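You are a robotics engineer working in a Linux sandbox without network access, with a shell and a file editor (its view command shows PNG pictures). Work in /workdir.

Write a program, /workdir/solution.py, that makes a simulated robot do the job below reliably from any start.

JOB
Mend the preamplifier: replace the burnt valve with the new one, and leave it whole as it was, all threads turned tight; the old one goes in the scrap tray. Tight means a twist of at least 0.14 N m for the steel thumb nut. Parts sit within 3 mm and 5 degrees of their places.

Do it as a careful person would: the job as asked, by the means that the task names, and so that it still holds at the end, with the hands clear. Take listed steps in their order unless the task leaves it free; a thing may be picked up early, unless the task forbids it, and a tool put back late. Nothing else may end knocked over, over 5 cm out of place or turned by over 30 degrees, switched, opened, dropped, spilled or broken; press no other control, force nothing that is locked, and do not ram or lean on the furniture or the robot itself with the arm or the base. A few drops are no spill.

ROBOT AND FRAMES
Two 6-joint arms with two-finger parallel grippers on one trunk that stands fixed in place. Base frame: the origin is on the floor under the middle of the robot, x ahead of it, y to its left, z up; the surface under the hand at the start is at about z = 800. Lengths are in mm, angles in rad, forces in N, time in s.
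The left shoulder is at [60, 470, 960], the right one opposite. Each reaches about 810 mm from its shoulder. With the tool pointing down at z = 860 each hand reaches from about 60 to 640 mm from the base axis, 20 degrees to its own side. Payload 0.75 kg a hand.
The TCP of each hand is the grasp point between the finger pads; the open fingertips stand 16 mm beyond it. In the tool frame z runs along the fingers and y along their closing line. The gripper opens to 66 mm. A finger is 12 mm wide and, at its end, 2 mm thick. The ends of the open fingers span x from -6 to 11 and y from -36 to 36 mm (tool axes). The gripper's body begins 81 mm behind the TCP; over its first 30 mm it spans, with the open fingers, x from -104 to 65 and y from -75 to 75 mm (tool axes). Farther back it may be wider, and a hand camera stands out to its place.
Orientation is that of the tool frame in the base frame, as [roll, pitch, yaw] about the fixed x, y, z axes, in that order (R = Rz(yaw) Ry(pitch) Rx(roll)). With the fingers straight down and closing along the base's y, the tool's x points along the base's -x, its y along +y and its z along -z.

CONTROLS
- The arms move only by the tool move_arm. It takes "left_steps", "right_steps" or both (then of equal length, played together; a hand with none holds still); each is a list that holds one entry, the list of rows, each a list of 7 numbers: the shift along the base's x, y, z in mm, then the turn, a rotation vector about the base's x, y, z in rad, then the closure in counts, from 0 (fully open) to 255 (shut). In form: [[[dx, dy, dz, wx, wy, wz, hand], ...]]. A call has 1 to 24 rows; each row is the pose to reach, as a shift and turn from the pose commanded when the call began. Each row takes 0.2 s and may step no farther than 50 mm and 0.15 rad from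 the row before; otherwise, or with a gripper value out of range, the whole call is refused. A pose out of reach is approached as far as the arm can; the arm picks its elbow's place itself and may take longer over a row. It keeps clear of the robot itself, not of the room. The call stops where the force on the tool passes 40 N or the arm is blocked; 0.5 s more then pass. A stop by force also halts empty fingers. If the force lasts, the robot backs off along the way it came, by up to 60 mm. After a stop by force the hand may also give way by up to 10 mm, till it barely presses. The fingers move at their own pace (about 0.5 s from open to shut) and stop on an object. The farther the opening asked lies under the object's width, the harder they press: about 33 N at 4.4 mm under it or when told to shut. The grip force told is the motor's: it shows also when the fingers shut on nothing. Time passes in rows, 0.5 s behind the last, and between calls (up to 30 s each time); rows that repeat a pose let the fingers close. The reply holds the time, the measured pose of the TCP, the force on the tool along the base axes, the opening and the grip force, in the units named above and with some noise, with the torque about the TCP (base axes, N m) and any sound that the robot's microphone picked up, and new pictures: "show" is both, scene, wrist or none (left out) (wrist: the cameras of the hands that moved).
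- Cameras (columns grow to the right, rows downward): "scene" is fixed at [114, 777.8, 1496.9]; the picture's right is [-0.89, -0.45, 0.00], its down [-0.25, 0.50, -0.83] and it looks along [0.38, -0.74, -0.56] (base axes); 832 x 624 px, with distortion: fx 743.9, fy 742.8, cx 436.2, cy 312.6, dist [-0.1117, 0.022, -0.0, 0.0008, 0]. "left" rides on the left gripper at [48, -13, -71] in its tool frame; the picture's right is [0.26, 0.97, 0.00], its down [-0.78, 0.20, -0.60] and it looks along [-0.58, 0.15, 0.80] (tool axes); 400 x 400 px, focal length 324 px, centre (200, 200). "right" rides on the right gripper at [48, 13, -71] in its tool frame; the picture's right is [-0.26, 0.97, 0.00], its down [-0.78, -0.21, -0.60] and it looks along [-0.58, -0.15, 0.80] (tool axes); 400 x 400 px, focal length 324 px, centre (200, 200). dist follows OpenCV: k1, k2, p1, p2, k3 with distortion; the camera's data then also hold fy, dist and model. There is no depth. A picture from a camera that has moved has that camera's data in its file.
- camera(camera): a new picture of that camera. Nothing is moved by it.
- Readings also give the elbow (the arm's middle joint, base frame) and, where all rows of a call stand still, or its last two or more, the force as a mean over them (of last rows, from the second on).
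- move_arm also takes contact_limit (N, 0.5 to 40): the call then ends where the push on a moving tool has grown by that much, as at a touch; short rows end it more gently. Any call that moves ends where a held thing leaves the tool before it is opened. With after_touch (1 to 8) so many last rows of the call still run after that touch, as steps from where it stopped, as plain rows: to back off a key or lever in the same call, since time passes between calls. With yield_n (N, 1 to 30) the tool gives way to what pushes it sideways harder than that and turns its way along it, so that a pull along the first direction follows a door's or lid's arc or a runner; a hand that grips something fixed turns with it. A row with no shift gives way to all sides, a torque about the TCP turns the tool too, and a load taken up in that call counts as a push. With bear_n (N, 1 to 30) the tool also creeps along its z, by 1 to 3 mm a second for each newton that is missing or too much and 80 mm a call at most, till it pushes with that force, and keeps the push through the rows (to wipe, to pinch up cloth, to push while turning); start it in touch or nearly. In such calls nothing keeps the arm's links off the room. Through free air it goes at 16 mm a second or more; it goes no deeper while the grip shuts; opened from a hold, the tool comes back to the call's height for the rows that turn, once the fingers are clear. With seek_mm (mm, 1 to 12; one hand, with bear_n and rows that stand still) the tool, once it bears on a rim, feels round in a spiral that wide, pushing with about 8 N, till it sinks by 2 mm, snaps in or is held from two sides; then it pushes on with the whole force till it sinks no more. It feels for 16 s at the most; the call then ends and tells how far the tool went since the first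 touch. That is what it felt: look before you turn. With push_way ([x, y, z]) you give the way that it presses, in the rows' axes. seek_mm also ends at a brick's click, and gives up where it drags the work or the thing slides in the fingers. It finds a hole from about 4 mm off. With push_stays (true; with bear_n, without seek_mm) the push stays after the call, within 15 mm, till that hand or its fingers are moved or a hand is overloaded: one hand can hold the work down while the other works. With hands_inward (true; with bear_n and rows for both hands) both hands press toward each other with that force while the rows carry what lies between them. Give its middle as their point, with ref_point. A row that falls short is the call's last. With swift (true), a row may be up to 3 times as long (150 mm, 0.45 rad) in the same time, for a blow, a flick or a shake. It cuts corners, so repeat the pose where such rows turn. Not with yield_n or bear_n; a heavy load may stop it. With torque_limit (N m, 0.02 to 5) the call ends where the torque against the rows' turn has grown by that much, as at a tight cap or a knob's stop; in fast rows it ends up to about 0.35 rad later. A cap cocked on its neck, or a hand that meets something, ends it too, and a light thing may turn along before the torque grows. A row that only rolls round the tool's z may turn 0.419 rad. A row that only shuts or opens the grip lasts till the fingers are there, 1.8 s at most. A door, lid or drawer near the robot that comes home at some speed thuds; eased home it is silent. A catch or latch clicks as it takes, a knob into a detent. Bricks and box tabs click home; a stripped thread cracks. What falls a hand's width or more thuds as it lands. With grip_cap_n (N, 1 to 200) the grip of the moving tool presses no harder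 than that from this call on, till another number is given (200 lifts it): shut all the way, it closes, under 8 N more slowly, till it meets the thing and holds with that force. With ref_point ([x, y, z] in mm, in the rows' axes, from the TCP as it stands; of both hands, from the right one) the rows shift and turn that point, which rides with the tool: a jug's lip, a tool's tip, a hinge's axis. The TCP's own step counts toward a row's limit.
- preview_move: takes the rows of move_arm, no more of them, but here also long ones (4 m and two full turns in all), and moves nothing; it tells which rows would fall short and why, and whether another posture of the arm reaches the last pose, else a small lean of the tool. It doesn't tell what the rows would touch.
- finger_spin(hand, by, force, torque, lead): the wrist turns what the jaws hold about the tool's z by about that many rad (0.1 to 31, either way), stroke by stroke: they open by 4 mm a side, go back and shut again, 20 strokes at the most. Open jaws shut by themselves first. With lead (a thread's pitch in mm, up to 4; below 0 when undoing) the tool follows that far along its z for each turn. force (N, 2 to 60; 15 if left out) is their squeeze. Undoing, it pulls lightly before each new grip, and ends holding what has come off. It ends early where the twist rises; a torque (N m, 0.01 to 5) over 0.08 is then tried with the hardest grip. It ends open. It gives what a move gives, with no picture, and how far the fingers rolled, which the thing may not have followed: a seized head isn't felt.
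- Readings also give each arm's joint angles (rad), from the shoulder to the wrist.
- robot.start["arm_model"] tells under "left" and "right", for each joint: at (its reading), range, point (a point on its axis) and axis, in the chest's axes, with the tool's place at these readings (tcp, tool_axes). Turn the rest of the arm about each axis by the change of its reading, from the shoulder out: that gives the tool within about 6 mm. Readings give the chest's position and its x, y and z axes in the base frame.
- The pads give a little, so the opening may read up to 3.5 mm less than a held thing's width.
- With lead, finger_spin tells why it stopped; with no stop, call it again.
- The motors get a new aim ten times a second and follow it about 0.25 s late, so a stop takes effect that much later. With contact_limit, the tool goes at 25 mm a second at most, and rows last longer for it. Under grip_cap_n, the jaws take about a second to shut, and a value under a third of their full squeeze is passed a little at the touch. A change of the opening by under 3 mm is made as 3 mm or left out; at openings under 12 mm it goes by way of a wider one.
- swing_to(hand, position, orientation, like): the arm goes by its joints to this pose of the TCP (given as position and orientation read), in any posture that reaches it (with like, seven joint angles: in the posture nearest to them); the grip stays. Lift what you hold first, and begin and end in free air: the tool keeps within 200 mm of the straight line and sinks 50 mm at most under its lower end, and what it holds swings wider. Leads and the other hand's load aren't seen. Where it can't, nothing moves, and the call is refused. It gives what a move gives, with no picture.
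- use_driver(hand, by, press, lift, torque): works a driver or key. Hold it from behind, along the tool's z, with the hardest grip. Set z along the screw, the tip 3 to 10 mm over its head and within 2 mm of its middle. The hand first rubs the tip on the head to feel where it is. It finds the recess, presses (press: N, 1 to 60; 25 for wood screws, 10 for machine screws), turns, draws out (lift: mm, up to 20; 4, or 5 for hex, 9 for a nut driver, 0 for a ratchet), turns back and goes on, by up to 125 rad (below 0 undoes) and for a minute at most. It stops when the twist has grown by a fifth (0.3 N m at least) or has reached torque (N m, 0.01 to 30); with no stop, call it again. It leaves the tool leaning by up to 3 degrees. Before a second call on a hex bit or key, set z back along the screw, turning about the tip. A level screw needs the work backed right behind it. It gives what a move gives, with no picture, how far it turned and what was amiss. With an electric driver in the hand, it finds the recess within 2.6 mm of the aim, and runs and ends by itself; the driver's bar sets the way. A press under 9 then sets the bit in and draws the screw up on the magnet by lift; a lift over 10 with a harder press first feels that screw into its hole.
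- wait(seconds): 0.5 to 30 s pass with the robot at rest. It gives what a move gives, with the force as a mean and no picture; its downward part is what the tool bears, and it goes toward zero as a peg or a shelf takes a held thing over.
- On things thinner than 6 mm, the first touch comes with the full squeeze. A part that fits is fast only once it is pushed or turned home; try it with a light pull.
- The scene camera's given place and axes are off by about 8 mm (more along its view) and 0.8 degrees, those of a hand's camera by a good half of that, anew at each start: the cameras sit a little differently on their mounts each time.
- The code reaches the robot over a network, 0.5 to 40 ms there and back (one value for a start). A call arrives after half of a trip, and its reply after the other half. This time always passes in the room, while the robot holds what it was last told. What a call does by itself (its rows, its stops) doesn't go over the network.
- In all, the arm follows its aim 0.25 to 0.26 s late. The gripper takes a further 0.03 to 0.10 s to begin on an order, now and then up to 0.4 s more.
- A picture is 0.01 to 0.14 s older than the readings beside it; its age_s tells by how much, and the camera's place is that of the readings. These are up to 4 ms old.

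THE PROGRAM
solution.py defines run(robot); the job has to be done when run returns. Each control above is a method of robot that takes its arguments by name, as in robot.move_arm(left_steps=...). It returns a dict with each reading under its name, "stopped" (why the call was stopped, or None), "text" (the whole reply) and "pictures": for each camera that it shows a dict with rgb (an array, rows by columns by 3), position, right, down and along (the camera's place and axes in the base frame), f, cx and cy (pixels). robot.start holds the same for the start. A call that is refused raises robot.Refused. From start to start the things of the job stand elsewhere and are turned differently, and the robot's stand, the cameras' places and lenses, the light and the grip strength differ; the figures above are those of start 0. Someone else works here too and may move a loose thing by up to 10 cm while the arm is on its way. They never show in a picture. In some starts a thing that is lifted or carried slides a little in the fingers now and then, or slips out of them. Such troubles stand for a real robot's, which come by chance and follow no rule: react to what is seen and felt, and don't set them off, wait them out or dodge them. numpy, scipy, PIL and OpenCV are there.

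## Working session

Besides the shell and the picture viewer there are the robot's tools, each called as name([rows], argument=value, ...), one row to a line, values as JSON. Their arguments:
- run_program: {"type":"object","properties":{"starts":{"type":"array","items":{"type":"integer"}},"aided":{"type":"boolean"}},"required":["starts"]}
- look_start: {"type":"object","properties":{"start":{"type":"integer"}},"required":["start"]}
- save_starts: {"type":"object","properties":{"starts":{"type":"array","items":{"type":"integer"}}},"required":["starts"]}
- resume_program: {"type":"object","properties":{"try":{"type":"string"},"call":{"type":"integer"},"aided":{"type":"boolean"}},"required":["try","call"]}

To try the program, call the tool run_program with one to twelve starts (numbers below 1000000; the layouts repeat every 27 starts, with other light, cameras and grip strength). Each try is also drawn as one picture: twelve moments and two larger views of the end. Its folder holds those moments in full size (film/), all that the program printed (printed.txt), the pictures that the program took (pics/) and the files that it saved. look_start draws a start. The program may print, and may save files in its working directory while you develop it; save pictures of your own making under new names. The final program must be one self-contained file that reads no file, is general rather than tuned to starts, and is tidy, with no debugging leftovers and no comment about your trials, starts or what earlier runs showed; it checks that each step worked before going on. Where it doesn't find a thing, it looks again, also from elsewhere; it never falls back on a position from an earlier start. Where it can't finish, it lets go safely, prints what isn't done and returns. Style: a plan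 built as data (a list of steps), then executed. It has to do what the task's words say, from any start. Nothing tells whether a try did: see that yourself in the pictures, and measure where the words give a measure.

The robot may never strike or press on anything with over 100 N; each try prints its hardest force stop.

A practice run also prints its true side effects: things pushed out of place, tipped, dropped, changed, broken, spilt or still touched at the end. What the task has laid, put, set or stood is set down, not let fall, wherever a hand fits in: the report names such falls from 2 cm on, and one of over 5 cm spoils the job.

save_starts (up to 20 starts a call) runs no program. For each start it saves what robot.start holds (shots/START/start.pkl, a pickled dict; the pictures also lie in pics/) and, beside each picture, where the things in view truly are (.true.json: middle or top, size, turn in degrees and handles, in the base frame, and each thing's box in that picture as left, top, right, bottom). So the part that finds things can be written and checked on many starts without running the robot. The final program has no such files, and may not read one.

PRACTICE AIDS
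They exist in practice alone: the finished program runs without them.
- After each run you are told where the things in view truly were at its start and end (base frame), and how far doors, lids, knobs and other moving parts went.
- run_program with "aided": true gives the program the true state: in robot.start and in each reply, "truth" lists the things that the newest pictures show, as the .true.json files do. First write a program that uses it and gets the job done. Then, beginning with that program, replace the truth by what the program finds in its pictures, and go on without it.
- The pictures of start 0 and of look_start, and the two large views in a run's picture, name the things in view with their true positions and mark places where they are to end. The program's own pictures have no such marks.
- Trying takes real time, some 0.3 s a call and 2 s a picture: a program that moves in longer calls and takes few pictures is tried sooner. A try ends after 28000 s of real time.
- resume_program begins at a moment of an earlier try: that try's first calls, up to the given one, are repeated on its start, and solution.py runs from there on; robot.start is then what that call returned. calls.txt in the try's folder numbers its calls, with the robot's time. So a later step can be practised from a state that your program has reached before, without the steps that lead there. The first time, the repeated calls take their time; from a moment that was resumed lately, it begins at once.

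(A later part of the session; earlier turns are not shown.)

```bash
cd /workdir; cat src/30_vision.py
```

```text
# ---------------------------------------------------------------- seeing

SURE = 0.55     # share of a shape's edges that a picture must show


def sample(image, pixels):
    grid = (pixels.reshape(len(pixels), -1, 2) - 0.5).astype(np.float32)
    return cv2.remap(image, grid, None, cv2.INTER_LINEAR).reshape(*pixels.shape[:-1], -1)


class View:
    """A picture, its colour gradients and a mask of what the hand hides in it."""

    def __init__(self, picture):
        rgb = np.asarray(picture["rgb"], np.float32)
        self.size = np.array(rgb.shape[1::-1])
        self.focal, self.centre = picture["f"], np.array([picture["cx"], picture["cy"]])
        u, _, vt = np.linalg.svd(np.array([picture[axis] for axis in ("right", "down", "along")]).T)
        self.told = pose(picture["position"], u @ vt)
        self.tone = np.log(cv2.GaussianBlur(rgb, (0, 0), 0.9) + 25)
        self.gradients = [cv2.Sobel(self.tone, cv2.CV_32F, *way, scale=1 / 8) for way in ((1, 0), (0, 1))]
        self.hidden = np.zeros(rgb.shape[:2], np.uint8)

    def project(self, camera, points):
        local = moved(inv(camera), points)
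        return local[..., :2] / np.maximum(local[..., 2:], 1) * self.focal + self.centre

    def on_plane(self, camera, pixels, z):
        """Where the rays through these pixels meet the level plane at height z."""
        rays = np.c_[(pixels - self.centre) / self.focal, np.ones(len(pixels))] @ camera[:3, :3].T
        return camera[:3, 3] + rays * ((z - camera[2, 3]) / np.minimum(rays[:, 2:], -0.05))

    def hide(self, camera, points, margin=5):
        outline = cv2.convexHull(np.clip(self.project(camera, points), -3000, 3000).astype(np.int32))
        cv2.fillConvexPoly(self.hidden, outline, 1)
        cv2.polylines(self.hidden, [outline], True, 1, 2 * margin)

    def shows(self, pixels, border=3):
        inside = ((pixels > border) & (pixels < self.size - border)).all(-1)
        index = np.clip(pixels, 0, self.size - 1).astype(int)
        return inside & (self.hidden[index[..., 1], index[..., 0]] == 0)

    def contrast(self, pixels, normals, changes):
        """How clearly an edge with that normal and change of colour runs through each pixel."""
        gx, gy = (sample(gradient, pixels) for gradient in self.gradients)
        nx, ny = normals[..., :1], normals[..., 1:]
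        across, along = gx * nx + gy * ny, gy * nx - gx * ny
        strength = np.where(changes.any(-1), (across * changes).sum(-1), norm(across, axis=-1))
        return np.maximum(strength - 0.7 * norm(along, axis=-1), 0)


class Outline:
    """The edges of a shape that a camera can see, as they should lie in its picture."""

    def __init__(self, view, shape, camera):
        edges = shape.edges_from(camera[:3, 3])
        depth = moved(inv(camera), edges[:, :3])[:, 2]
        pixels = view.project(camera, edges[:, :3])
        ways = view.project(camera, edges[:, :3] + edges[:, 3:6]) - pixels
        seen = (depth > 10) & view.shows(pixels) & (norm(ways, axis=1) * depth / view.focal > 0.15)
        seen[seen] = ~shape.hides(edges[seen, :3], camera[:3, 3])
        self.view, self.camera, self.count = view, camera, int(seen.sum())
        self.points, self.pixels, self.changes = edges[seen, :3], pixels[seen], edges[seen, 6:]
        self.ways = unit(ways[seen])
        self.normals = self.ways[:, ::-1] * (1, -1)

    def offsets(self, reach):
        """How far across each edge the picture has one, and how clear that one is (0 to 1)."""
        steps = np.arange(-reach - 1, reach + 1.01, 0.5)
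        normals, changes = self.normals[:, None], self.changes[:, None]
        pixels = self.pixels[:, None] + steps[:, None] * normals
        profile = np.mean([self.view.contrast(pixels + aside * self.ways[:, None], normals, changes)
                           for aside in (-1.2, 0, 1.2)], 0) * self.view.shows(pixels, 1)
        middle = profile[:, 1:-1]
        peaks = (middle >= profile[:, :-2]) & (middle > profile[:, 2:]) & (middle > 0.025)
        merit = peaks * np.sqrt(np.minimum(middle, 0.3)) * np.exp(-0.5 * (steps[1:-1] / (0.6 * reach)) ** 2)
        rows, best = np.arange(self.count), merit.argmax(1)
        before, peak, after = (profile[rows, best + k] for k in range(3))
        offsets = steps[best + 1] + 0.25 * (before - after) / np.minimum(before - 2 * peak + after, -1e-9)
        found = merit[rows, best] > 0
        return np.where(found, offsets, 0), found * np.minimum(peak / 0.08, 1)

    def sensitivity(self):
        """How the edges move across themselves when the camera is nudged."""
        return slopes(lambda step: (self.view.project(nudged(self.camera, step), self.points)
                                    * self.normals).sum(1), 6)

    def best_shifts(self, span):
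        """Shifts of the whole outline in the picture, those that meet most edges first."""
        steps = np.arange(-span, span + 1, 2.0)
        shifts = np.stack(np.meshgrid(steps, steps), -1).reshape(-1, 2)
        some = slice(None, None, max(1, self.count // 300))
        met = self.view.contrast(self.pixels[some, None] + shifts, self.normals[some, None], self.changes[some, None])
        score = np.minimum(met, 0.1).mean(0).reshape(len(steps), -1).astype(np.float32)
        return shifts[summits(cv2.GaussianBlur(score, (0, 0), 0.7), 3)]


def summits(score, size):
    """Flat indices of the local maxima of a map, the highest first."""
    index = np.flatnonzero(score == cv2.dilate(score, np.ones((size, size))))
    return index[np.argsort(-score.ravel()[index])]


@dataclass
class Fit:
    frame: np.ndarray
    information: np.ndarray = None
    support: float = 0.0    # share of the expected edges that the picture shows
    count: int = 0

    def merit(self):
        return self.support * self.count ** 0.25


def align(outlines, guess, prior, reaches, start):
    """Move the camera till the outlines that it should see lie on the pictures' edges."""
    fit = Fit(start)
    for reach in reaches:
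        seen = [outline for outline in outlines(fit.frame) if outline.count >= 8]
        if not seen:
            return Fit(guess)
        offsets, weights = np.hstack([outline.offsets(reach) for outline in seen])
        slope = np.vstack([outline.sensitivity() for outline in seen])
        step, astray = np.zeros(6), between(fit.frame, guess)
        for _ in range(5):
            trust = 0.25 * weights / (1 + ((offsets - slope @ step) / (0.25 * reach)) ** 2) ** 2
            information = slope.T @ (trust[:, None] * slope)
            step = solve(information + prior, slope.T @ (trust * offsets) - prior @ astray)
        support = np.mean(weights * (np.abs(offsets - slope @ step) < 1))
        fit = Fit(nudged(fit.frame, step), information, support, len(offsets))
    return fit


def fit_camera(view, shape, guess, prior, span):
    """The camera's pose in the shape's frame, sought up to `span` pixels from the guess."""
    reaches = (8, 6, 5, 4, 3, 2, 2) if span > 20 else (5, 4, 3, 2, 2)

    def fits_around(camera):
        outline = Outline(view, shape, camera)
        for right, down in outline.best_shifts(span)[:1 + span // 20] if outline.count >= 20 else ():
            start = nudged(camera, np.r_[0, 0, 0, camera[:3, :3] @ (down, -right, 0) * 0.85 / view.focal])
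            yield align(lambda at: [Outline(view, shape, at)], guess, prior, reaches, start)

    fits = [Fit(guess), *fits_around(guess)]
    if span > 30:
        for roll in (-0.06, 0.06):
            fits += fits_around(nudged(guess, np.r_[0, 0, 0, guess[:3, 2] * roll]))
        fits += fits_around(max(fits, key=Fit.merit).frame)
    return max(fits, key=Fit.merit)


def fit_thing(view, shape, camera, guess, sigmas, span):
    """A thing's pose near the guess, which may be off by the sigmas in the thing's own axes."""
    eye = inv(guess) @ camera
    lever = np.eye(6)
    lever[:3, 3:] = -np.cross(np.eye(3), eye[:3, 3])
    fit = fit_camera(view, shape, eye, inv(lever @ spread(sigmas) @ lever.T), span)
    return Fit(camera @ inv(fit.frame), None, fit.support, fit.count)


def blue_patches(view, camera):
    """Places that would put the amplifier's blue top plate where the picture is blue."""
    xs, ys = np.arange(100, 800, 10.0), np.arange(-500, 600, 10.0)
    plane = np.stack(np.broadcast_arrays(xs[:, None], ys, 859.0), -1)
    pixels = view.project(camera, plane)
    tone = sample(view.tone, pixels)
    blueness = tone[..., 2] - tone[..., 0]
    seen = view.shows(pixels)
    blue = seen * np.clip((blueness - np.median(blueness[seen]) - 0.22) / 0.15, 0, 1)
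    footprint, front_strip = np.full((25, 29), -0.7), np.zeros((25, 29))
    footprint[8:, 3:-3], front_strip[8:12, 3:-3] = 0.2, 1
    score = sum(cv2.filter2D(layer, -1, pattern, borderType=cv2.BORDER_CONSTANT)
                for layer, pattern in ((blue, footprint), (1.5 * blue - 0.5 * seen, front_strip)))
    return [upright(*plane.reshape(-1, 3)[index, :2]) for index in summits(score, 7)[:3]]


def red_tray(view, camera):
    """The place of the largest red patch, and whether it has the tray's outline; or None."""
    red = (view.tone[..., 0] - view.tone[..., 1:].max(-1) > 0.42) & (view.hidden == 0)
    red = cv2.morphologyEx(red.astype(np.uint8), cv2.MORPH_OPEN, np.ones((3, 3)))
    patches = []
    for contour in cv2.findContours(red, cv2.RETR_EXTERNAL, cv2.CHAIN_APPROX_NONE)[0]:
        rim = view.on_plane(camera, contour[:, 0] + 0.5, BOARD + 22)[:, :2].astype(np.float32)
        (x, y), sides, angle = cv2.minAreaRect(rim)
        if 1500 < cv2.contourArea(rim) < 16000 and np.hypot(x, y) < 550:
            whole = np.abs(np.sort(sides) - (89, 114)).max() < 13
            yaw = (angle + 90 * (sides[0] < sides[1])) * DEG
            patches.append((whole, cv2.contourArea(rim), upright(x, y, BOARD, yaw)))
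    if not patches:
        return None, False
    whole, _, place = max(patches, key=lambda patch: patch[:2])
    return place, whole
```

```bash
cd /workdir; cat src/40_arm.py; cat devrun.py
```

```text
# ---------------------------------------------------------------- the hand and the arm

UPPER_ARM, FOREARM, WRIST = np.array([59.55, 0, 300]), 300.0, 199.7
REACH = 594.0   # shoulder to wrist; farther out the force readings are useless
JOINT_RANGE = np.array([[-165, -98, 5, -100, 8, -168], [165, 68, 170, 100, 120, 168]]) * DEG
COMPLIANCE = np.array([5, 5.3, 5.3, 20, 12, 100]) / 1000    # rad per N m
DOWNWARD = pose(rotation=np.diag([-1.0, 1, -1]))
# The middle of the pads, with its z on the line from the wrist through it.
PINCH = pose((2.8, 0, 9), turned((0, 2.8 / (WRIST + 9), 0)))


def finger(opening, side, lengths):
    """Corners of a finger, in the tool frame, at these lengths from its tip."""
    return np.array([(x, side * (opening / 2 + y), 16 - length) for length in lengths
                     for x in (8.2 + 0.2 * length, -1.4 - 0.36 * length)
                     for y in (0.05 + 0.1 * length, 2.05 + 0.45 * length)])


def hand_points(opening):
    """Points on the fingers, the gripper's body and the camera, in the tool frame."""
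    fingers = np.vstack([finger(opening, side, range(0, 61, 5)) for side in (-1, 1)])
    body = [(x, y, -81) for x in np.linspace(-104, 65, 8) for y in np.linspace(-75, 75, 7)]
    camera = [(x, y, -58) for x in (35, 50, 65) for y in np.linspace(-36, 36, 7)]
    return np.vstack([fingers, (fingers[2::4] + fingers[1::4]) / 2, body, camera])


def finger_outline(view, mount, opening):
    shape = Shape()
    for side in (-1, 1):
        corners = finger(opening, side, (0, 42))
        hull = cv2.convexHull(view.project(mount, corners).astype(np.float32), returnPoints=False).ravel()
        for a, b in zip(hull, np.roll(hull, -1)):
            if min(a, b) < 4:
                shape.line(corners[a], corners[b], int(norm(corners[a] - corners[b])) + 4, LIGHTER)
    return Outline(view, shape, mount)


class Arm:
    """One arm: where its hand truly is, and how to get it somewhere despite its soft joints."""

    def __init__(self, robot, side):
        self.robot, self.side, self.sign = robot, side, 1 if side == "left" else -1
        self.shoulder = np.array(robot.start["chest position"]) + (60, 470 * self.sign, 0)
        self.base = np.eye(4)           # the robot's frame in the amplifier's
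        self.offsets = np.zeros(6)      # true joint angles less their readings
        self.read(robot.start)
        self.mount = self.told_mount = inv(self.told) @ View(robot.start["pictures"][side]).told
        # Covariance of the joint offsets, the camera's mount and the base.
        self.doubt = spread(np.array([1.5, 1.2, 1.5, 3, 3, 2.5]) * DEG, [0.7] * 3, [0.2 * DEG] * 3,
                            15, 15, 4, np.array([0.4, 0.4, 2]) * DEG)
        self.last_look = self.joints
        self.aim, self.samples = self.felt_aim(), 1
        self.opening = 66.0
        self.held, self.hold = None, None

    # Kinematics, in the robot's frame.

    def forward(self, joints):
        """The tool's pose and its Jacobian."""
        axes = np.array([(0, 0, -self.sign), (0, 1, 0), (0, 1, 0)] * 2, float)
        axes[5] = axes[0]
        links = {2: UPPER_ARM, 3: (0, 0, FOREARM)}
        point, rotation, points, ways = self.shoulder, np.eye(3), [], []
        for index, (axis, angle) in enumerate(zip(axes, joints)):
            point = point + rotation @ links.get(index, (0, 0, 0))
            points.append(point)
            ways.append(rotation @ axis)
            rotation = rotation @ turned(axis * angle)
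        point = point + rotation[:, 2] * WRIST
        return pose(point, rotation), np.hstack([np.cross(ways, point - np.array(points)), ways]).T

    def inverse(self, tool):
        wrist = moved(tool, (0, 0, -WRIST)) - self.shoulder
        upper, span = norm(UPPER_ARM), norm(wrist)
        slant = np.arctan2(norm(wrist[:2]), wrist[2])
        lift = slant - np.arccos(min(1, (upper ** 2 + span ** 2 - FOREARM ** 2) / (2 * upper * span)))
        lift -= np.arctan2(UPPER_ARM[0], UPPER_ARM[2])
        fore = slant + np.arccos(min(1, (FOREARM ** 2 + span ** 2 - upper ** 2) / (2 * FOREARM * span)))
        rest = (turned((0, 0, heading(wrist))) @ turned((0, fore, 0))).T @ tool[:3, :3]
        return np.array([-self.sign * heading(wrist), lift, fore - lift, -self.sign * heading(rest[:, 2]),
                         np.arccos(np.clip(rest[2, 2], -1, 1)), -self.sign * np.arctan2(rest[2, 1], -rest[2, 0])])

    # The same in the amplifier's frame, with the errors that the camera has shown.

    def tool(self, joints=None):
        return self.base @ self.forward((self.joints if joints is None else joints) + self.offsets)[0]

    def camera(self):
        return self.tool() @ self.mount

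    def joints_for(self, tool):
        return self.inverse(inv(self.base) @ tool) - self.offsets

    def bearing(self, point):
        return heading(point - moved(self.base, self.shoulder))

    def reaches(self, tool):
        wrist = moved(inv(self.base) @ tool, (0, 0, -WRIST))
        joints = self.joints_for(tool)
        return (norm(wrist - self.shoulder) < self.span() - 3
                and (JOINT_RANGE[0] < joints).all() and (joints < JOINT_RANGE[1]).all())

    def span(self):
        """The true distance from shoulder to wrist at which the readings tell REACH."""
        return REACH - 60 * self.offsets[2]

    def within_reach(self, tool, pivot=None):
        """The pose, leant about the pivot towards the shoulder as far as the arm needs."""
        pivot = (tool @ PINCH)[:3, 3] if pivot is None else pivot
        wrist, shoulder = moved(tool, (0, 0, -WRIST)) - pivot, moved(self.base, self.shoulder) - pivot
        a, b = norm(wrist), norm(shoulder)
        allowed = np.arccos(np.clip((a * a + b * b - self.span() ** 2) / (2 * a * b), -1, 1))
        lean = max(0, np.arccos(wrist @ shoulder / (a * b)) - allowed)
        return about(pivot, unit(np.cross(wrist, shoulder)) * lean) @ tool

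    # Readings.

    def read(self, reply):
        self.reply = reply
        self.width, self.force, self.torque, position, angles, joints = (
            np.array(reply[f"{self.side}_{name}"]) for name in
            ("grip_width", "contact_force", "ft_torque", "position", "orientation", "joint angles"))
        self.told = pose(position, Rotation.from_euler("xyz", angles).as_matrix())
        joints = np.delete(joints, 2)
        tool, slope = self.forward(joints)
        weighted = slope.T * np.repeat([1 / 0.08 ** 2, 1 / 5e-4 ** 2], 3)
        self.joints = joints + solve(weighted @ slope + np.eye(6) / 5e-4 ** 2, weighted @ between(self.told, tool))

    def heard(self, *sounds):
        lines = [line for line in self.reply["text"].splitlines() if line.startswith("heard")]
        return any(sound in line for line in lines for sound in sounds)

    @staticmethod
    def sag_and_play(joints):
        """How far the joints hang beyond their aim, and by how much friction can hold them off that."""
        radius = (UPPER_ARM[0] * np.cos(joints[1]) + UPPER_ARM[2] * np.sin(joints[1])
                  + FOREARM * np.sin(joints[1] + joints[2]))
        return np.array([[0, 0.038 * radius, 8.5, 0, 0, 0], [2, 0.027 * radius, 7, 3, 3, 2]]) / 1000

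    def load(self):
        """The joint torques that the force and torque readings stand for."""
        tool, slope = self.forward(self.joints)
        at_wrist = slope[:3, :3] - np.cross(slope[3:, :3].T, tool[:3, 2] * WRIST).T
        return np.r_[self.force @ at_wrist / 1000, self.torque @ slope[3:, 3:]]

    def felt_aim(self):
        return self.joints - self.sag_and_play(self.joints)[0] - COMPLIANCE * self.load()

    def twist(self):
        """The torque with which the held thing resists a clockwise turn."""
        return float(-self.torque @ self.told[:3, 2])

    # Moving.

    def send(self, aims, opening=None, **options):
        """Give the motors these aims in turn; returns why the move was stopped, if it was."""
        self.opening = self.opening if opening is None else opening
        closure = float(np.clip(255 * (1 - self.opening / 66), 0, 255))
        path, last = [], self.aim
        for aim in aims:
            step = between(self.forward(aim)[0], self.forward(last)[0])
            count = int(max(norm(step[:3]) / 45, norm(step[3:]) / (0.4 if options.get("swift") else 0.14))) + 1
            path += list(np.linspace(last, aim, count + 1)[1:])
            last = aim
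        for first in range(0, len(path), 24):
            start = self.forward(self.aim)[0]
            rows = [[*map(float, between(self.forward(aim)[0], start)), closure] for aim in path[first:first + 24]]
            self.read(self.robot.move_arm(**{f"{self.side}_steps": [rows]}, **options))
            self.aim = path[first + len(rows) - 1]
            if self.reply["stopped"]:
                self.aim, self.samples = self.felt_aim(), 1
                return self.reply["stopped"]
        return None

    def move(self, aims, opening=None):
        stopped = self.send(aims, opening)
        if stopped:
            raise Mishap(stopped)

    def follow(self, path, opening=None):
        """Go through these joint angles, aiming ahead by what sag and friction take away."""
        sag, play = self.sag_and_play(self.joints)
        lead, at, aims = np.clip((self.aim + sag - self.joints) / play, -1.3, 1.3), self.joints, []
        for joints in path:
            going = np.abs(joints - at) > 4e-4
            lead, at = np.where(going, np.sign(joints - at), lead), np.where(going, joints, at)
            sag, play = self.sag_and_play(joints)
            aims.append(at - sag + lead * play)
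        self.move(aims + aims[-1:], opening)
        if np.abs(self.load()).max() < 5:
            self.samples += 1
            self.aim = self.aim + max(0.15, 1 / self.samples) * (self.felt_aim() - self.aim)

    def line(self, start, end):
        """Joint angles along a straight line between two poses, with a soft start and stop."""
        first, last = (self.joints_for(self.within_reach(tool)) for tool in (start, end))
        points = [(tool @ PINCH)[:3, 3] for tool in (start, end)]
        turn = max(np.abs(last - first)[[0, 5]].max(), norm(between(self.tool(last), self.tool(first))[3:]))
        count = int(1.5 * max(norm(points[1] - points[0]) / 30, turn / 0.13)) + 2
        level = norm(between(end, start)[3:]) < 0.3
        path = []
        for part in np.arange(1, count + 1) / count:
            part = part * part * (3 - 2 * part)
            tool = nudged(start, between(end, start) * part) if level else self.tool(first + (last - first) * part)
            shift = points[0] + (points[1] - points[0]) * part - (tool @ PINCH)[:3, 3]
            path.append(self.joints_for(self.within_reach(pose(shift) @ tool)))
        return path

    def go(self, tool, opening=None):
        self.follow(self.line(self.tool(), tool), opening)

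    def trim(self, tool, point=PINCH, tolerance=0.5, tries=5):
        """Take out what is left between a point on the hand and its goal."""
        weights = np.array([1, 1, 0.4, 40, 40, 40])
        for _ in range(tries):
            error = between(tool @ point, self.tool() @ point) * weights
            if norm(error[:3]) < tolerance and norm(error[3:]) < tolerance:
                return
            slope = slopes(lambda step: between(self.tool(self.joints + step) @ point, self.tool() @ point), 6)
            slope *= weights[:, None]
            step = solve(slope.T @ slope + spread(20, 60, 40, 10, 10, 5), slope.T @ error)
            sag, play = self.sag_and_play(self.joints)
            lead = np.clip((self.aim + sag - self.joints) / play, -1, 1) * np.sign(step)
            slack = np.maximum(0.8 - lead, 0) * np.sign(step) * play
            needed = np.abs(step) > 5e-4
            self.move([self.aim + needed * (slack + step * part) for part in (0.5, 1, 1)])

    def slack_aim(self):
        """The aim with which the arm stays where it is and presses on nothing."""
        aim = self.aim.copy()
        aim[1:3] = (self.joints - self.sag_and_play(self.joints)[0])[1:3]
        return aim

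    def relax(self):
        self.move([self.slack_aim()] * 2)

    def pull(self, slack, force):
        """Pull straight up with that force, starting from a slack aim; below 0 it pushes down."""
        lever = self.forward(self.joints + self.offsets)[1][2] / 1000
        goal = slack + COMPLIANCE * lever * force
        self.move([(self.aim + goal) / 2, goal])

    def grip(self, opening):
        self.move([self.aim], opening)

    def roll(self, angle, opening, **options):
        """Turn about the pinch with the wrist alone, anticlockwise from above; may be stopped."""
        start = self.forward(self.joints)[0] @ PINCH
        aims = [self.aim] if opening != self.opening else []
        for part in np.linspace(0, 1, int(abs(angle) / 0.36) + 2)[1:]:
            change = self.inverse(start @ upright(yaw=-angle * part) @ inv(PINCH)) - self.joints
            change[5] = (change[5] - self.sign * angle * part + np.pi) % (2 * np.pi) - np.pi + self.sign * angle * part
            aims.append(self.aim + change * (0, 0, 0, 1.3, 1.3, 1))
        return self.send(aims, opening, swift=True, **options)

    def recentre(self, point):
        """Shift the wrist so that the pinch comes nearer to the point."""
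        def pinch(step):
            return (self.tool(self.joints + np.r_[step, 0, 0, 0]) @ PINCH)[:3, 3]

        error = point - pinch(np.zeros(3))
        self.move([self.aim + np.r_[0.7 * solve(slopes(pinch, 3), error), 0, 0, 0]])
        return error

    # Looking.

    def picture(self, fingers_hidden=True):
        view = View(self.robot.camera(camera=self.side)["pictures"][self.side])
        self.joints = self.inverse(view.told @ inv(self.told_mount))
        for side in (-1, 1) if fingers_hidden else ():
            links = [(x, side * (self.width / 2 + y), z) for x, z in ((34, -34), (-24, -50)) for y in (5, 32)]
            view.hide(self.mount, np.vstack([finger(self.width, side, (0, 52)), links]))
        return view

    def fit_mount(self):
        """Find how the camera sits on the hand from the fingers' outlines."""
        shots = []
        for opening in (24, 44, 66):
            self.grip(opening)
            shots.append((self.picture(fingers_hidden=False), float(self.width)))
        fit = align(lambda mount: [finger_outline(view, mount, width) for view, width in shots], self.mount,
                    inv(spread([4] * 3, [0.006] * 3)), (30, 20, 12, 8, 5, 3, 2, 2), self.mount)
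        if fit.support < 0.5:
            raise Mishap(f"the {self.side} camera does not show the fingers clearly")
        self.mount = fit.frame

    def corrected(self, change):
        centre = np.array([0, 0, 900.0])
        return (self.offsets + change[:6], nudged(self.mount, change[6:12]),
                pose(change[12:15]) @ about(centre, change[15:]) @ self.base)

    def loosen(self, shift, turn):
        """Allow for the amplifier having slid or turned by about that much."""
        self.doubt = self.doubt + spread([0] * 12, shift, shift, 0, 0, 0, turn)

    def sight(self, view, shape, wide=False):
        """Correct the arm's errors by a view of the amplifier (a Kalman update); returns the fit."""
        camera = self.camera()

        def camera_error(change):
            offsets, mount, base = self.corrected(change)
            return between(base @ self.forward(self.joints + offsets)[0] @ mount, camera)

        slope = slopes(camera_error, 18)
        travelled = min(np.abs(self.joints - self.last_look).sum(), 2) + 0.03
        doubt = self.doubt + travelled * spread([0.1 * DEG] * 6, [0] * 6, [0.4] * 3, [0.02 * DEG] * 3)
        expected = slope @ doubt @ slope.T + spread([0.15] * 3, [0.05 * DEG] * 3)
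        prior = inv(4 * expected)
        fit = fit_camera(view, shape, camera, prior, 50 if wide else 10)
        if fit.support > SURE:
            gain = doubt @ slope.T @ inv(np.eye(6) + fit.information @ expected)
            change = gain @ (fit.information + prior) @ between(fit.frame, camera)
            self.offsets, self.mount, self.base = self.corrected(change)
            self.doubt, self.last_look = doubt - gain @ fit.information @ slope @ doubt, self.joints
        return fit


"""Dev harness: traces the job, saves overlays and per-step states."""
import sys,pickle,os,time,traceback
import numpy as np,cv2
import mend as M
np.set_printoptions(precision=1,suppress=True,linewidth=220)
def six(d): return np.round(d*[1,1,1,57.3,57.3,57.3],1)
class Proxy:
    def __init__(s,robot,n=0): s._r=robot; s.n=n; s.start=robot.start; s.Refused=robot.Refused; s.last=robot.start; s.truth={}; s.pics=0
    def __getattr__(s,k):
        f=getattr(s._r,k)
        def g(**kw):
            s.n+=1; r=f(**kw); s.last={**s.last,**{k:v for k,v in r.items() if k!='pictures' or v}}
            if 'truth' in r and r.get('pictures'): s.truth=r['truth']
            for l in r['text'].split('\n'):
                if l.startswith(('heard','stopped')): log('   !',l[:170])
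            return r
        return g
LOG=open('trace.txt','w'); P=None; JOB=None
def log(*a):
    print(f"{P.n if P else 0:4d} {P.last['time_s'] if P else 0:5.0f}",*a,file=LOG,flush=True)
def overlay(view,shape,cam,tag):
    im=cv2.resize((255*(np.clip(np.exp(view.tone)-25,0,255)[...,::-1]/255.)**.65).astype(np.uint8),None,fx=2,fy=2,interpolation=cv2.INTER_CUBIC)
    o=M.Outline(view,shape,cam)
    if o.count:
        off,w=o.offsets(2)
        for p,d,ww in zip(o.pixels,off,w): cv2.circle(im,tuple(np.round(p*32-8).astype(int)),16,(0,255,0) if ww>0 and abs(d)<1 else (0,0,255),-1,cv2.LINE_AA,4)
    os.makedirs('ov',exist_ok=True); cv2.imwrite(f'ov/{P.n:04d}_{tag}.jpg',im,[1,85])
def tr(name):
    """True pose of the named thing relative to the chassis' socket (aided runs)."""
    T=P.truth if isinstance(P.truth,list) else P.truth.get('things',[])
    key={'left nut':'steel thumb nut','right nut':'steel thumb nut','guard':'valve guard','can':'screening can','tray':'scrap tray'}.get(name,name)
    return [(t['centre'],t['yaw'],t['tilt']) for t in T if t['name']==key and 'centre' in t]
def wrap(cls,name,after):
    f=getattr(cls,name)
    def g(*a,**k):
        pre=after(None,a,k,True); r=f(*a,**k); after(r,a,k,False,pre); return r
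    setattr(cls,name,g)
def hooks():
    def sight(r,a,k,first,pre=None):
        if first: return a[0].tool()
        log('  sight',a[0].side,round(r.support,2),r.count,six(M.between(a[0].tool(),pre)),'at',a[0].tool()[:3,3]); overlay(a[1],a[2],r.frame,'amp')
    wrap(M.Arm,'sight',sight)
    def thing(r,a,k,first,pre=None):
        if first: return
        d=M.between(M.inv(a[3])@r.frame,np.eye(4)); log('  thing',round(r.support,2),r.count,six(d)); overlay(a[0],a[1],M.inv(r.frame)@a[2],'thing')
        pickle.dump((P.n,a[2],a[3],r.frame,JOB.busy[0].side,float(JOB.busy[0].width),JOB.busy[0].mount,JOB.busy[0].held is not None,len(a[1].edges),P.last['pictures'],P.truth),open(f'ov/{P.n:04d}.pkl','wb'))
    wrap(M,'fit_thing',thing)
    def trim(r,a,k,first,pre=None):
        pt=a[2] if len(a)>2 else M.PINCH; e=six(M.between(a[0].tool()@pt,a[1]@pt))
        if first: return e,P.n
        log('  trim',pre[0],'->',e,P.n-pre[1])
    wrap(M.Arm,'trim',trim)
    def follow(r,a,k,first,pre=None):
        if first: return a[0].aim.copy(),a[0].joints.copy()
        arm=a[0]; pickle.dump(dict(n=P.n,side=arm.side,path=np.array(a[1]),aim0=pre[0],q0=pre[1],aim=arm.aim,q=arm.joints,load=arm.load(),held=arm.held and arm.held.name),open('follow.pkl','ab'))
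    wrap(M.Arm,'follow',follow)
    def send(r,a,k,first,pre=None):
        if first: return a[0].aim.copy(),a[0].joints.copy()
        arm=a[0]; pickle.dump(dict(n=P.n,side=arm.side,aims=np.array(a[1]),aim0=pre[0],q0=pre[1],aim=arm.aim,q=arm.joints,load=arm.load(),stop=r,width=float(arm.width),t=P.last['time_s']),open('send.pkl','ab'))
    wrap(M.Arm,'send',send)
    def pull(r,a,k,first,pre=None):
        if not first: log('  pull',a[2],(a[0].tool()@M.PINCH)[:3,3],a[0].force,a[0].width)
    wrap(M.Arm,'pull',pull)
    def roll(r,a,k,first,pre=None):
        if not first and a[2]==0: log('  roll',round(a[1],3),(a[0].tool()@M.PINCH)[:3,3],a[0].force,'twist',round(a[0].twist(),2),a[0].width,'q6',round(a[0].joints[5],3))
    wrap(M.Arm,'roll',roll)
    def mount(r,a,k,first,pre=None):
        if first: return a[0].mount
        log('  mount',six(M.between(a[0].mount,pre)))
    wrap(M.Arm,'fit_mount',mount)
    for n in 'take shut lift release set_down unscrew unplug lower_onto_seat plug_in screw_on tighten'.split():
        def step(r,a,k,first,pre=None,n=n):
            arm,t=a[1],a[2]
            if not first: log(' ',n,t.name,arm.side,'pinch',(arm.tool()@M.PINCH)[:3,3],'yaw',round(M.heading(-arm.tool()[:,0])*57.3),'tilt',round(np.degrees(np.arccos(-(arm.tool()@M.PINCH)[2,2]))),arm.force,arm.width,'' if r is None else np.round(r,1),tr(t.name) if n in('set_down','take','lower_onto_seat') else '')
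        wrap(M.Job,n,step)
    def tray(r,a,k,first,pre=None):
        if not first: log('  tray',r[1],None if r[0] is None else (r[0][:3,3],round(M.heading(r[0][:,0])*57.3)),tr('tray'))
    wrap(M,'red_tray',tray)
    init=M.Mishap.__init__
    def mishap(s,*a): init(s,*a); log('MISHAP',*a); print('mishap',P.n,*a)
    M.Mishap.__init__=mishap
def save(job,index):
    for a in job.arms: a.robot=None
    keep=[a.reply for a in job.arms]
    for a in job.arms: a.reply={'text':'','stopped':None}
    pickle.dump((P.n,index,job),open(f'state_{index}.pkl','wb'))
    for a,k in zip(job.arms,keep): a.robot=P; a.reply=k
def run(robot,resume=None,until=99):
    global P,JOB
    hooks(); index=0
    if resume:
        n,index,job=pickle.load(open(f'/workdir/runs/{resume[0]}/state_{resume[1]}.pkl','rb')); P=Proxy(robot,n)
        for a in job.arms: a.robot=P
        for t in job.things.values():
            if t.kind: t.kind={14:M.NUT,17:M.GUARD,60:M.CAN,53:M.VALVE}[t.kind.height]; t.shape=t.kind.shape
        job.things['amplifier'].shape=M.chassis_shape()
    else: P=Proxy(robot); job=M.Job(P)
    JOB=job; t0=time.time()
    try:
        for i in range(index,min(until,len(M.PLAN))):
            save(job,i); log('STEP',i,*M.PLAN[i])
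            if not job.attempt(*M.PLAN[i]):
                print('NOT DONE',M.PLAN[i]); job.give_up(); break
        else: save(job,i+1); print('DONE')
    except Exception: print(traceback.format_exc()[-200:]); log(traceback.format_exc())
    print('calls',P.n,'time',P.last['time_s'],'real',round(time.time()-t0))
```

```bash
cd /workdir; cat src/50_job.py
```

```text
# ---------------------------------------------------------------- the job

YAWS = np.arange(-180, 180, 15) * DEG
TILTS = np.array([0, 3, 6, 9, 12, 16, 20, 25]) * DEG
LAY_TILT = 42 * DEG
SPOTS = [(-100, 190), (-100, 250), (-100, 310), (-105, 10), (-105, -35), (-105, 130), (-100, -110)]
GUARD_SPOTS = [(20, 250), (45, 255)]
RELAY_SPOTS = [(-100, -110), (-100, -145), (-105, -45), (-105, -10)]
TIGHT = 0.26    # N m as read; the reading may be 0.1 too high


def holding(kind, tilt=0.0):
    """A part's pose in the tool frame when it stands upright and the hand is tilted."""
    return PINCH @ DOWNWARD @ pose(rotation=turned((0, tilt, 0))) @ upright(z=-kind.pinch)


def outline_points(thing):
    return np.vstack([thing.shape.edges_from(np.array([50, 0, 150.0]))[::3, :3], (0, 0, 0), (0, 0, thing.kind.height)])


class Job:
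    def __init__(self, robot):
        self.left, self.right = self.arms = [Arm(robot, "left"), Arm(robot, "right")]
        self.things = things_of_the_job()
        self.busy = list(self.arms)     # arms that are not at rest

    # Keeping clear.

    def clearances(self, points, besides=None):
        """How near the points come to the board and to each solid on it."""
        gaps = [thing.shape.gaps(moved(inv(thing.place), points)) for thing in self.things.values()
                if thing is not besides and thing.state not in ("held", "scrapped")]
        return np.concatenate(gaps + [[points[:, 2].min() - BOARD]])

    def best_pose(self, arm, thing, places, hold):
        """Of these places for the thing, the one with most room for the hand; None if none will do."""
        hand, choices = hand_points(thing.kind.opening), []
        for place in places:
            tool = place @ inv(hold)
            if arm.reaches(tool) and arm.reaches(raised(tool, thing.kind.draw)):
                gaps = self.clearances(moved(tool, hand), thing)
                cost = (np.maximum(14 - gaps, 0) ** 2).sum() + 8 * arm.joints_for(tool)[5] ** 2
                if gaps.min() > 1:
                    choices.append((cost, place))
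        return min(choices, key=lambda choice: choice[0])[1] if choices else None

    def best_turn(self, arm, thing, place, hold):
        """The place, turned as suits the hand if the thing is round. Threads need the wrist mid-range."""
        if not thing.kind.round:
            return self.best_pose(arm, thing, [place], hold)
        threading = thing.kind.fixing == "thread" and norm(place[:3, 3] - thing.seat[:3, 3]) < 10
        yaws = [arm.bearing(place[:3, 3])] if threading else YAWS
        return self.best_pose(arm, thing, [upright(*place[:3, 3], yaw) for yaw in yaws], hold)

    def choose_grip(self, thing, places, arms=None, tilts=TILTS):
        """An arm and a hold that serve at all these places, the hand as upright as can be."""
        for tilt in tilts:
            for arm in arms or self.arms:
                hold = holding(thing.kind, tilt)
                if all(self.best_turn(arm, thing, place, hold) is not None for place in places):
                    return arm, hold
        return None, None

    def travel(self, arm, goal, opening=None):
        """Up, across and down to the goal, no higher than it takes to clear everything."""
        for other in self.busy:
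            if other is not arm:
                self.rest(other)
        self.busy = [arm]
        self.cross(arm, goal, opening)

    def cross(self, arm, goal, opening=None):
        start, points = arm.tool(), hand_points(66)
        if arm.held:
            points = np.vstack([points, moved(arm.hold, outline_points(arm.held))])
        height = max(start[2, 3], goal[2, 3])
        near = norm(between(goal, start)[:2]) < 8 and norm(between(goal, start)[3:]) < 0.2
        while not near:
            over = [raised(tool, height - tool[2, 3]) for tool in (start, goal)]
            across = arm.line(*over)
            swept = np.vstack([moved(arm.tool(joints), points) for joints in across])
            if height > 1130 or self.clearances(swept).min() > 20:
                break
            height += 12
        path = arm.line(start, goal) if near else across
        if not near and height > start[2, 3] + 3:
            up = arm.line(start, over[0])
            path = up + up[-1:] + path
        if not near and height > goal[2, 3] + 3:
            path = path + path[-1:] + arm.line(over[1], goal)
        arm.follow(path, opening)

    def rest(self, arm):
        self.cross(arm, arm.base @ upright(300, 440 * arm.sign, 1130) @ DOWNWARD)

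    # Finding things.

    def assembly(self):
        shape = Shape()
        for thing in self.things.values():
            if thing.state == "mounted":
                shape.include(thing.shape, thing.place)
        return shape

    def viewpoint(self, arm, target, distance, yaw):
        """A pose from which the target is seen in the free upper part of the picture."""
        in_view = moved(arm.mount, (0, -0.3 * distance, distance))
        return arm.within_reach(upright(*target, yaw) @ DOWNWARD @ pose(-in_view), np.array(target, float))

    def look(self, arm, needed=True, wide=False):
        """Take a picture and correct the arm by what it shows of the amplifier."""
        view = arm.picture()
        fingers = view.hidden.copy()
        if arm.held:
            view.hide(arm.mount, moved(arm.hold, outline_points(arm.held)), 8)
        shape = self.assembly()
        if needed or Outline(view, shape, arm.camera()).count > 120:
            if arm.sight(view, shape, wide).support < SURE and needed:
                arm.loosen(4, 1.5 * DEG)
                if arm.sight(view, shape, wide=True).support < SURE:
                    raise Mishap("the amplifier is not where it was")
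        view.hidden = fingers
        return view

    def find_amplifier(self, arm):
        """Search from high up, at one station after another, until the amplifier is recognised."""
        for station in (None, (280, 200), (280, 0), (380, 300), (380, 100), (200, 350)):
            if station:
                arm.go(arm.base @ upright(*station, 1130) @ DOWNWARD)
            view = arm.picture()
            for place in blue_patches(view, inv(arm.base) @ arm.camera()):
                before, arm.base = arm.base, inv(place)
                if arm.sight(view, self.assembly(), wide=True).support > SURE:
                    return
                arm.base = before
        raise Mishap("the amplifier is nowhere to be seen")

    def find_tray(self, arm):
        tray = self.things.get("tray")
        targets = [tuple(tray.place[:2, 3])] if tray else []
        targets += [(0, -230), (-60, -300), (80, -220), (0, -380), (-80, -150)]
        for _ in range(8):
            target = (*targets.pop(0), BOARD + 20)
            self.travel(arm, self.viewpoint(arm, target, 300, arm.bearing(target) / 2))
            place, whole = red_tray(self.look(arm, needed=False), arm.camera())
            if whole:
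                self.things["tray"] = Thing("tray", tray_shape(), place)
                return self.things["tray"]
            if place is not None and norm(place[:2, 3] - target[:2]) > 20:
                targets.insert(0, tuple(place[:2, 3]))
            if not targets:
                break
        raise Mishap("the scrap tray is nowhere to be seen")

    def spot(self, arm, view, thing, span=24):
        """Correct a loose thing's place by the view; False if it is not seen about there."""
        sigmas = (8, 8, 1.5, 0.3 * DEG, 0.3 * DEG, (0.1 if thing.kind.round else 5) * DEG)
        fit = fit_thing(view, thing.shape, arm.camera(), thing.place, sigmas, span)
        if fit.support > 0.35:
            thing.place = upright(*fit.frame[:3, 3], heading(fit.frame[:, 0]))
        return fit.support > 0.35

    def check_hold(self, arm, view):
        """See how the held thing sits between the fingers."""
        thing = arm.held
        if abs(arm.width - thing.kind.width) > 3:
            raise Mishap(f"the {thing.name} is no longer in the hand")
        pinch = upright(z=thing.kind.pinch)
        shape = Shape().include(thing.shape, inv(pinch))
        sigmas = (0.8, 0.2, 1.5, 0.3 * DEG, 1.5 * DEG, (0.1 if thing.kind.round else 1) * DEG)
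        fit = fit_thing(view, shape, arm.mount, arm.hold @ pinch, sigmas, 10)
        if fit.support > 2:
            arm.hold = fit.frame @ inv(pinch)

    # Handling.

    def take(self, arm, thing, hold):
        """Come down on the thing, looking twice on the way, and shut the fingers on it."""
        kind, planned = thing.kind, thing.place
        yaw = heading(self.best_turn(arm, thing, thing.place, hold)[:, 0])

        def grip_pose():
            return (upright(*thing.place[:3, 3], yaw) if kind.round else thing.place) @ inv(hold)

        clear = kind.height - kind.pinch + 14
        for rise, opening in ((clear + 35, 66), (clear, kind.opening)):
            self.travel(arm, raised(grip_pose(), rise), opening)
            view = self.look(arm, needed=thing.state == "mounted")
            if thing.state == "loose" and not self.spot(arm, view, thing):
                raise Mishap(f"the {thing.name} is not where it was")
        if norm(between(thing.place, planned)[:3]) > 15:
            raise Mishap(f"the {thing.name} has been moved")
        arm.trim(raised(grip_pose(), clear), tolerance=1.2, tries=2)
        arm.go(grip_pose())
        arm.trim(grip_pose())
        arm.relax()
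        if kind.fixing == "thread" and thing.state == "mounted":
            return
        self.shut(arm, thing)

    def shut(self, arm, thing):
        kind = thing.kind
        arm.grip(0)
        if abs(arm.width - kind.width) > 2.5:
            arm.grip(kind.opening)
            raise Mishap(f"the fingers missed the {thing.name}")
        seen = inv(arm.tool()) @ thing.place @ upright(z=kind.pinch)
        pitch = np.arctan2(seen[0, 2], -seen[2, 2])
        arm.hold = pose(seen[:3, 3] * (1, 0, 1), turned((0, -pitch, 0))) @ DOWNWARD @ upright(z=-kind.pinch)
        if thing.state == "loose" or kind.fixing == "rest":
            arm.held, thing.state = thing, "held"

    def lift(self, arm, thing):
        arm.held, thing.state = thing, "held"
        foot = (arm.tool() @ arm.hold)[2, 3]
        arm.go(raised(arm.tool(), max(thing.place[2, 3] + thing.kind.draw + 10 - foot, 10)))
        if abs(arm.width - thing.kind.width) > 3:
            raise Mishap(f"the {thing.name} did not come along")

    def release(self, arm, thing, place, state):
        """Open the fingers without a jerk and rise clear of the thing."""
        arm.relax()
        arm.grip(thing.kind.opening)
        arm.held, thing.place, thing.state = None, place, state
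        arm.go(raised(arm.tool(), thing.kind.height - thing.kind.pinch + 20))

    def free_spot(self, arm, thing, spots):
        """The first of the spots on the board where the held thing and the hand have room."""
        for spot in spots:
            place = upright(*spot, BOARD, heading(thing.seat[:, 0]))
            if self.clearances(moved(place, outline_points(thing)), thing)[:-1].min() > 22:
                place = self.best_turn(arm, thing, place, arm.hold)
                if place is not None:
                    return place
        raise Mishap(f"there is no room for the {thing.name}")

    def set_down(self, arm, thing, spots):
        place = self.free_spot(arm, thing, spots)
        self.travel(arm, raised(place, 16) @ inv(arm.hold))
        self.check_hold(arm, self.look(arm, needed=False))
        arm.go(raised(place, 5) @ inv(arm.hold))
        arm.trim(raised(place, 4) @ inv(arm.hold), arm.hold, tolerance=1, tries=2)
        arm.go(raised(place, -3) @ inv(arm.hold))
        x, y = (arm.tool() @ arm.hold)[:2, 3]
        self.release(arm, thing, upright(x, y, BOARD, heading(place[:, 0])), "loose")
        if not self.spot(arm, self.look(arm, needed=False), thing):
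            raise Mishap(f"the {thing.name} does not stand where it was put")

    def unscrew(self, arm, nut):
        """Half a turn at a time, until a light pull lifts the nut."""
        for stroke in range(24):
            self.regrip(arm, nut, -1, 0.4 * min(stroke, 13), stroke % 4 == 2)
            self.work_nut(arm, nut, np.pi)
            if stroke >= 10 and self.comes_up(arm):
                arm.hold = holding(NUT)
                return
        raise Mishap(f"the {nut.name} does not come off")

    def comes_up(self, arm):
        """Whether the gripped nut follows a light pull."""
        slack, height = arm.slack_aim(), arm.tool()[2, 3]
        for force, rise in ((9, 1), (14, 3.5)):
            arm.pull(slack, force)
            if arm.tool()[2, 3] < height + rise:
                arm.pull(slack, 0)
                return False
        return True

    def regrip(self, arm, nut, way, height, with_look):
        """Open, turn the wrist back and centre the pads on the nut, which is that high up its stud."""
        self.stroke_back(arm, way)
        if with_look:
            arm.loosen(0.7, 0.2 * DEG)
            self.look(arm, needed=False)
        for _ in range(3):
            if norm(arm.recentre(moved(nut.seat, (0, 0, NUT.pinch + height)))) < 2:
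                break

    def stroke_back(self, arm, way):
        """Open and turn the wrist to the end of its stroke, anticlockwise if `way` is 1."""
        stopped = arm.roll(way * np.pi / 2 - arm.sign * arm.joints[5], NUT.opening)
        if stopped:
            raise Mishap(stopped)

    def work_nut(self, arm, nut, angle, **options):
        stopped = arm.roll(angle, 0, **options)
        if stopped and "torque" not in stopped:
            raise Mishap(stopped)
        if abs(arm.width - NUT.width) > 3:
            raise Mishap(f"the fingers lost the {nut.name}")
        return stopped

    def unplug(self, arm, thing):
        """Pull straight up, harder and harder, until the part comes out of its socket."""
        slack, height = arm.slack_aim(), arm.tool()[2, 3]
        for force in range(8, 44, 2):
            arm.pull(slack, force)
            if arm.heard("pop") or arm.tool()[2, 3] > height + 8:
                return
        arm.pull(slack, 0)
        raise Mishap(f"the {thing.name} does not come out")

    def remove(self, arm, thing, hold):
        """Take a part off the amplifier, or a loose one off the board."""
        mounted = thing.state == "mounted"
        self.take(arm, thing, hold)
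        if mounted and thing.kind.fixing == "thread":
            self.unscrew(arm, thing)
        if mounted and thing.kind.fixing == "plug":
            self.unplug(arm, thing)
        for other in self.arms if mounted else ():
            other.loosen(1, 0.4 * DEG)
        self.lift(arm, thing)

    def lower_onto_seat(self, arm, thing, heights):
        """Bring the held part over its seat and down by way of these heights; False if it catches."""
        seat = self.best_turn(arm, thing, thing.seat, arm.hold)
        if seat is None:
            raise Mishap(f"the {thing.name} sits badly in the hand")
        self.travel(arm, raised(seat, heights[0] + 14) @ inv(arm.hold))
        self.check_hold(arm, self.look(arm))
        arm.go(raised(seat, heights[0]) @ inv(arm.hold))
        self.check_hold(arm, self.look(arm))
        for index, height in enumerate(heights):
            if index:
                arm.go(raised(seat, height) @ inv(arm.hold))
            if index < len(heights) - 1:
                arm.trim(raised(seat, height) @ inv(arm.hold), arm.hold, 0.35, 4)
        return (arm.tool() @ arm.hold)[2, 3] - seat[2, 3]

    def plug_in(self, arm, thing):
        heights = (59, 30, 11, 0) if thing.kind is CAN else (10, 3)
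        if self.lower_onto_seat(arm, thing, heights) > 8:
            raise Mishap(f"the {thing.name} catches on its way in")
        slack = arm.slack_aim()
        for force in range(8, 38, 2):
            arm.pull(slack, -force)
            if arm.heard("snap"):
                arm.pull(slack, 0)
                return
        arm.pull(slack, 0)
        raise Mishap(f"the {thing.name} does not snap in")

    def screw_on(self, arm, nut):
        if self.lower_onto_seat(arm, nut, (15, 3.5)) > 7:
            raise Mishap(f"the {nut.name} catches on its stud")
        arm.relax()
        self.work_nut(arm, nut, -np.pi / 2)
        arm.held, nut.place, nut.state = None, nut.seat, "mounted"
        for stroke in range(24):
            self.regrip(arm, nut, 1, max(4.5 - 0.4 * stroke, 0), stroke % 4 == 2)
            if self.work_nut(arm, nut, -np.pi, torque_limit=0.14, grip_cap_n=20) or arm.twist() > 0.2:
                break
        else:
            raise Mishap(f"the {nut.name} does not run down its thread")
        self.tighten(arm, nut)

    def tighten(self, arm, nut):
        """Take a fresh grip and turn by small steps until the nut resists enough."""
        pinch = moved(nut.seat, (0, 0, NUT.pinch))
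        arm.grip(NUT.opening)
        arm.roll(-arm.sign * arm.joints[5], NUT.opening, grip_cap_n=200)
        for _ in range(2):
            arm.recentre(pinch)
        arm.grip(0)
        for _ in range(30):
            self.work_nut(arm, nut, -0.012)
            if arm.twist() > TIGHT:
                arm.roll(0.8 * arm.twist() * COMPLIANCE[5], 0)
                return
        raise Mishap(f"the {nut.name} does not get tight")

    # The steps of the plan. Each starts from the state that things are in, so it can be repeated.

    def find_work(self, amplifier):
        for arm in self.arms:
            arm.fit_mount()
        self.right.go(self.right.base @ upright(300, -440, 1130) @ DOWNWARD)
        self.busy = [self.left]
        self.find_amplifier(self.left)
        for distance, yaw in ((270, 10), (210, -70), (200, 60)):
            self.travel(self.left, self.viewpoint(self.left, (10, 0, 880), distance, yaw * DEG))
            self.look(self.left, wide=True)
        self.right.base = self.left.base
        for distance, yaw in ((300, 20), (240, 80)):
            self.travel(self.right, self.viewpoint(self.right, (0, -50, 880), distance, yaw * DEG))
            self.look(self.right, wide=True)
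        self.find_tray(self.right)

    def holder_of(self, thing):
        return next((arm for arm in self.arms if arm.held is thing), None)

    def fetch(self, thing, goals, arms=None):
        """Have the thing in a hand that can also take it to the goals; returns that arm."""
        arm = self.holder_of(thing)
        if arm is None:
            arm, hold = self.choose_grip(thing, [thing.place, *goals], arms)
            if arm is None:
                raise Mishap(f"no hand can get at the {thing.name}")
            self.remove(arm, thing, hold)
        return arm

    def take_off(self, part):
        if part.state != "loose":
            self.set_down(self.fetch(part, []), part, GUARD_SPOTS if part.kind is GUARD else SPOTS)

    def scrap(self, valve):
        if valve.state == "mounted" or self.left.held is valve:
            arm = self.fetch(valve, [])
            if arm is self.left:
                self.set_down(arm, valve, RELAY_SPOTS)
        arm = self.fetch(valve, [], [self.right])
        tray = self.find_tray(arm)
        places = [upright(*tray.place[:2, 3], BOARD + 9, yaw) @ pose(rotation=turned((0, tilt, 0)))
                  for yaw in YAWS for tilt in (-LAY_TILT, LAY_TILT)]
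        places = [pose((*-22 * unit(place[:2, 2]), 0)) @ place for place in places]
        place = self.best_pose(arm, valve, places, arm.hold)
        if place is None:
            raise Mishap("the hand has no room over the tray")
        self.travel(arm, raised(place, 35) @ inv(arm.hold))
        arm.go(place @ inv(arm.hold))
        self.release(arm, valve, place, "scrapped")
        self.find_tray(arm)

    def put_on(self, part):
        arm = self.fetch(part, [part.seat])
        if part.kind.fixing == "thread":
            self.screw_on(arm, part)
        elif part.kind.fixing == "plug":
            self.plug_in(arm, part)
        elif self.lower_onto_seat(arm, part, (15, -2)) > 3:
            raise Mishap(f"the {part.name} catches on the studs")
        self.release(arm, part, part.seat, "mounted")
        for other in self.arms:
            other.loosen(1, 0.4 * DEG)

    def inspect(self, amplifier):
        self.travel(self.left, self.viewpoint(self.left, (0, 0, 900), 230, 0))
        self.look(self.left)
        self.rest(self.left)

    def attempt(self, action, name):
        for _ in range(ATTEMPTS):
            getattr(self, action)(self.things[name])
            return True
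        return False


def run(robot):
    job = Job(robot)
    for index, (action, name) in enumerate(PLAN):
        if not job.attempt(action, name):
            print("Not done:", ", ".join(f"{action} {name}" for action, name in PLAN[index:]))
            return
    print("The preamplifier is mended.")
```

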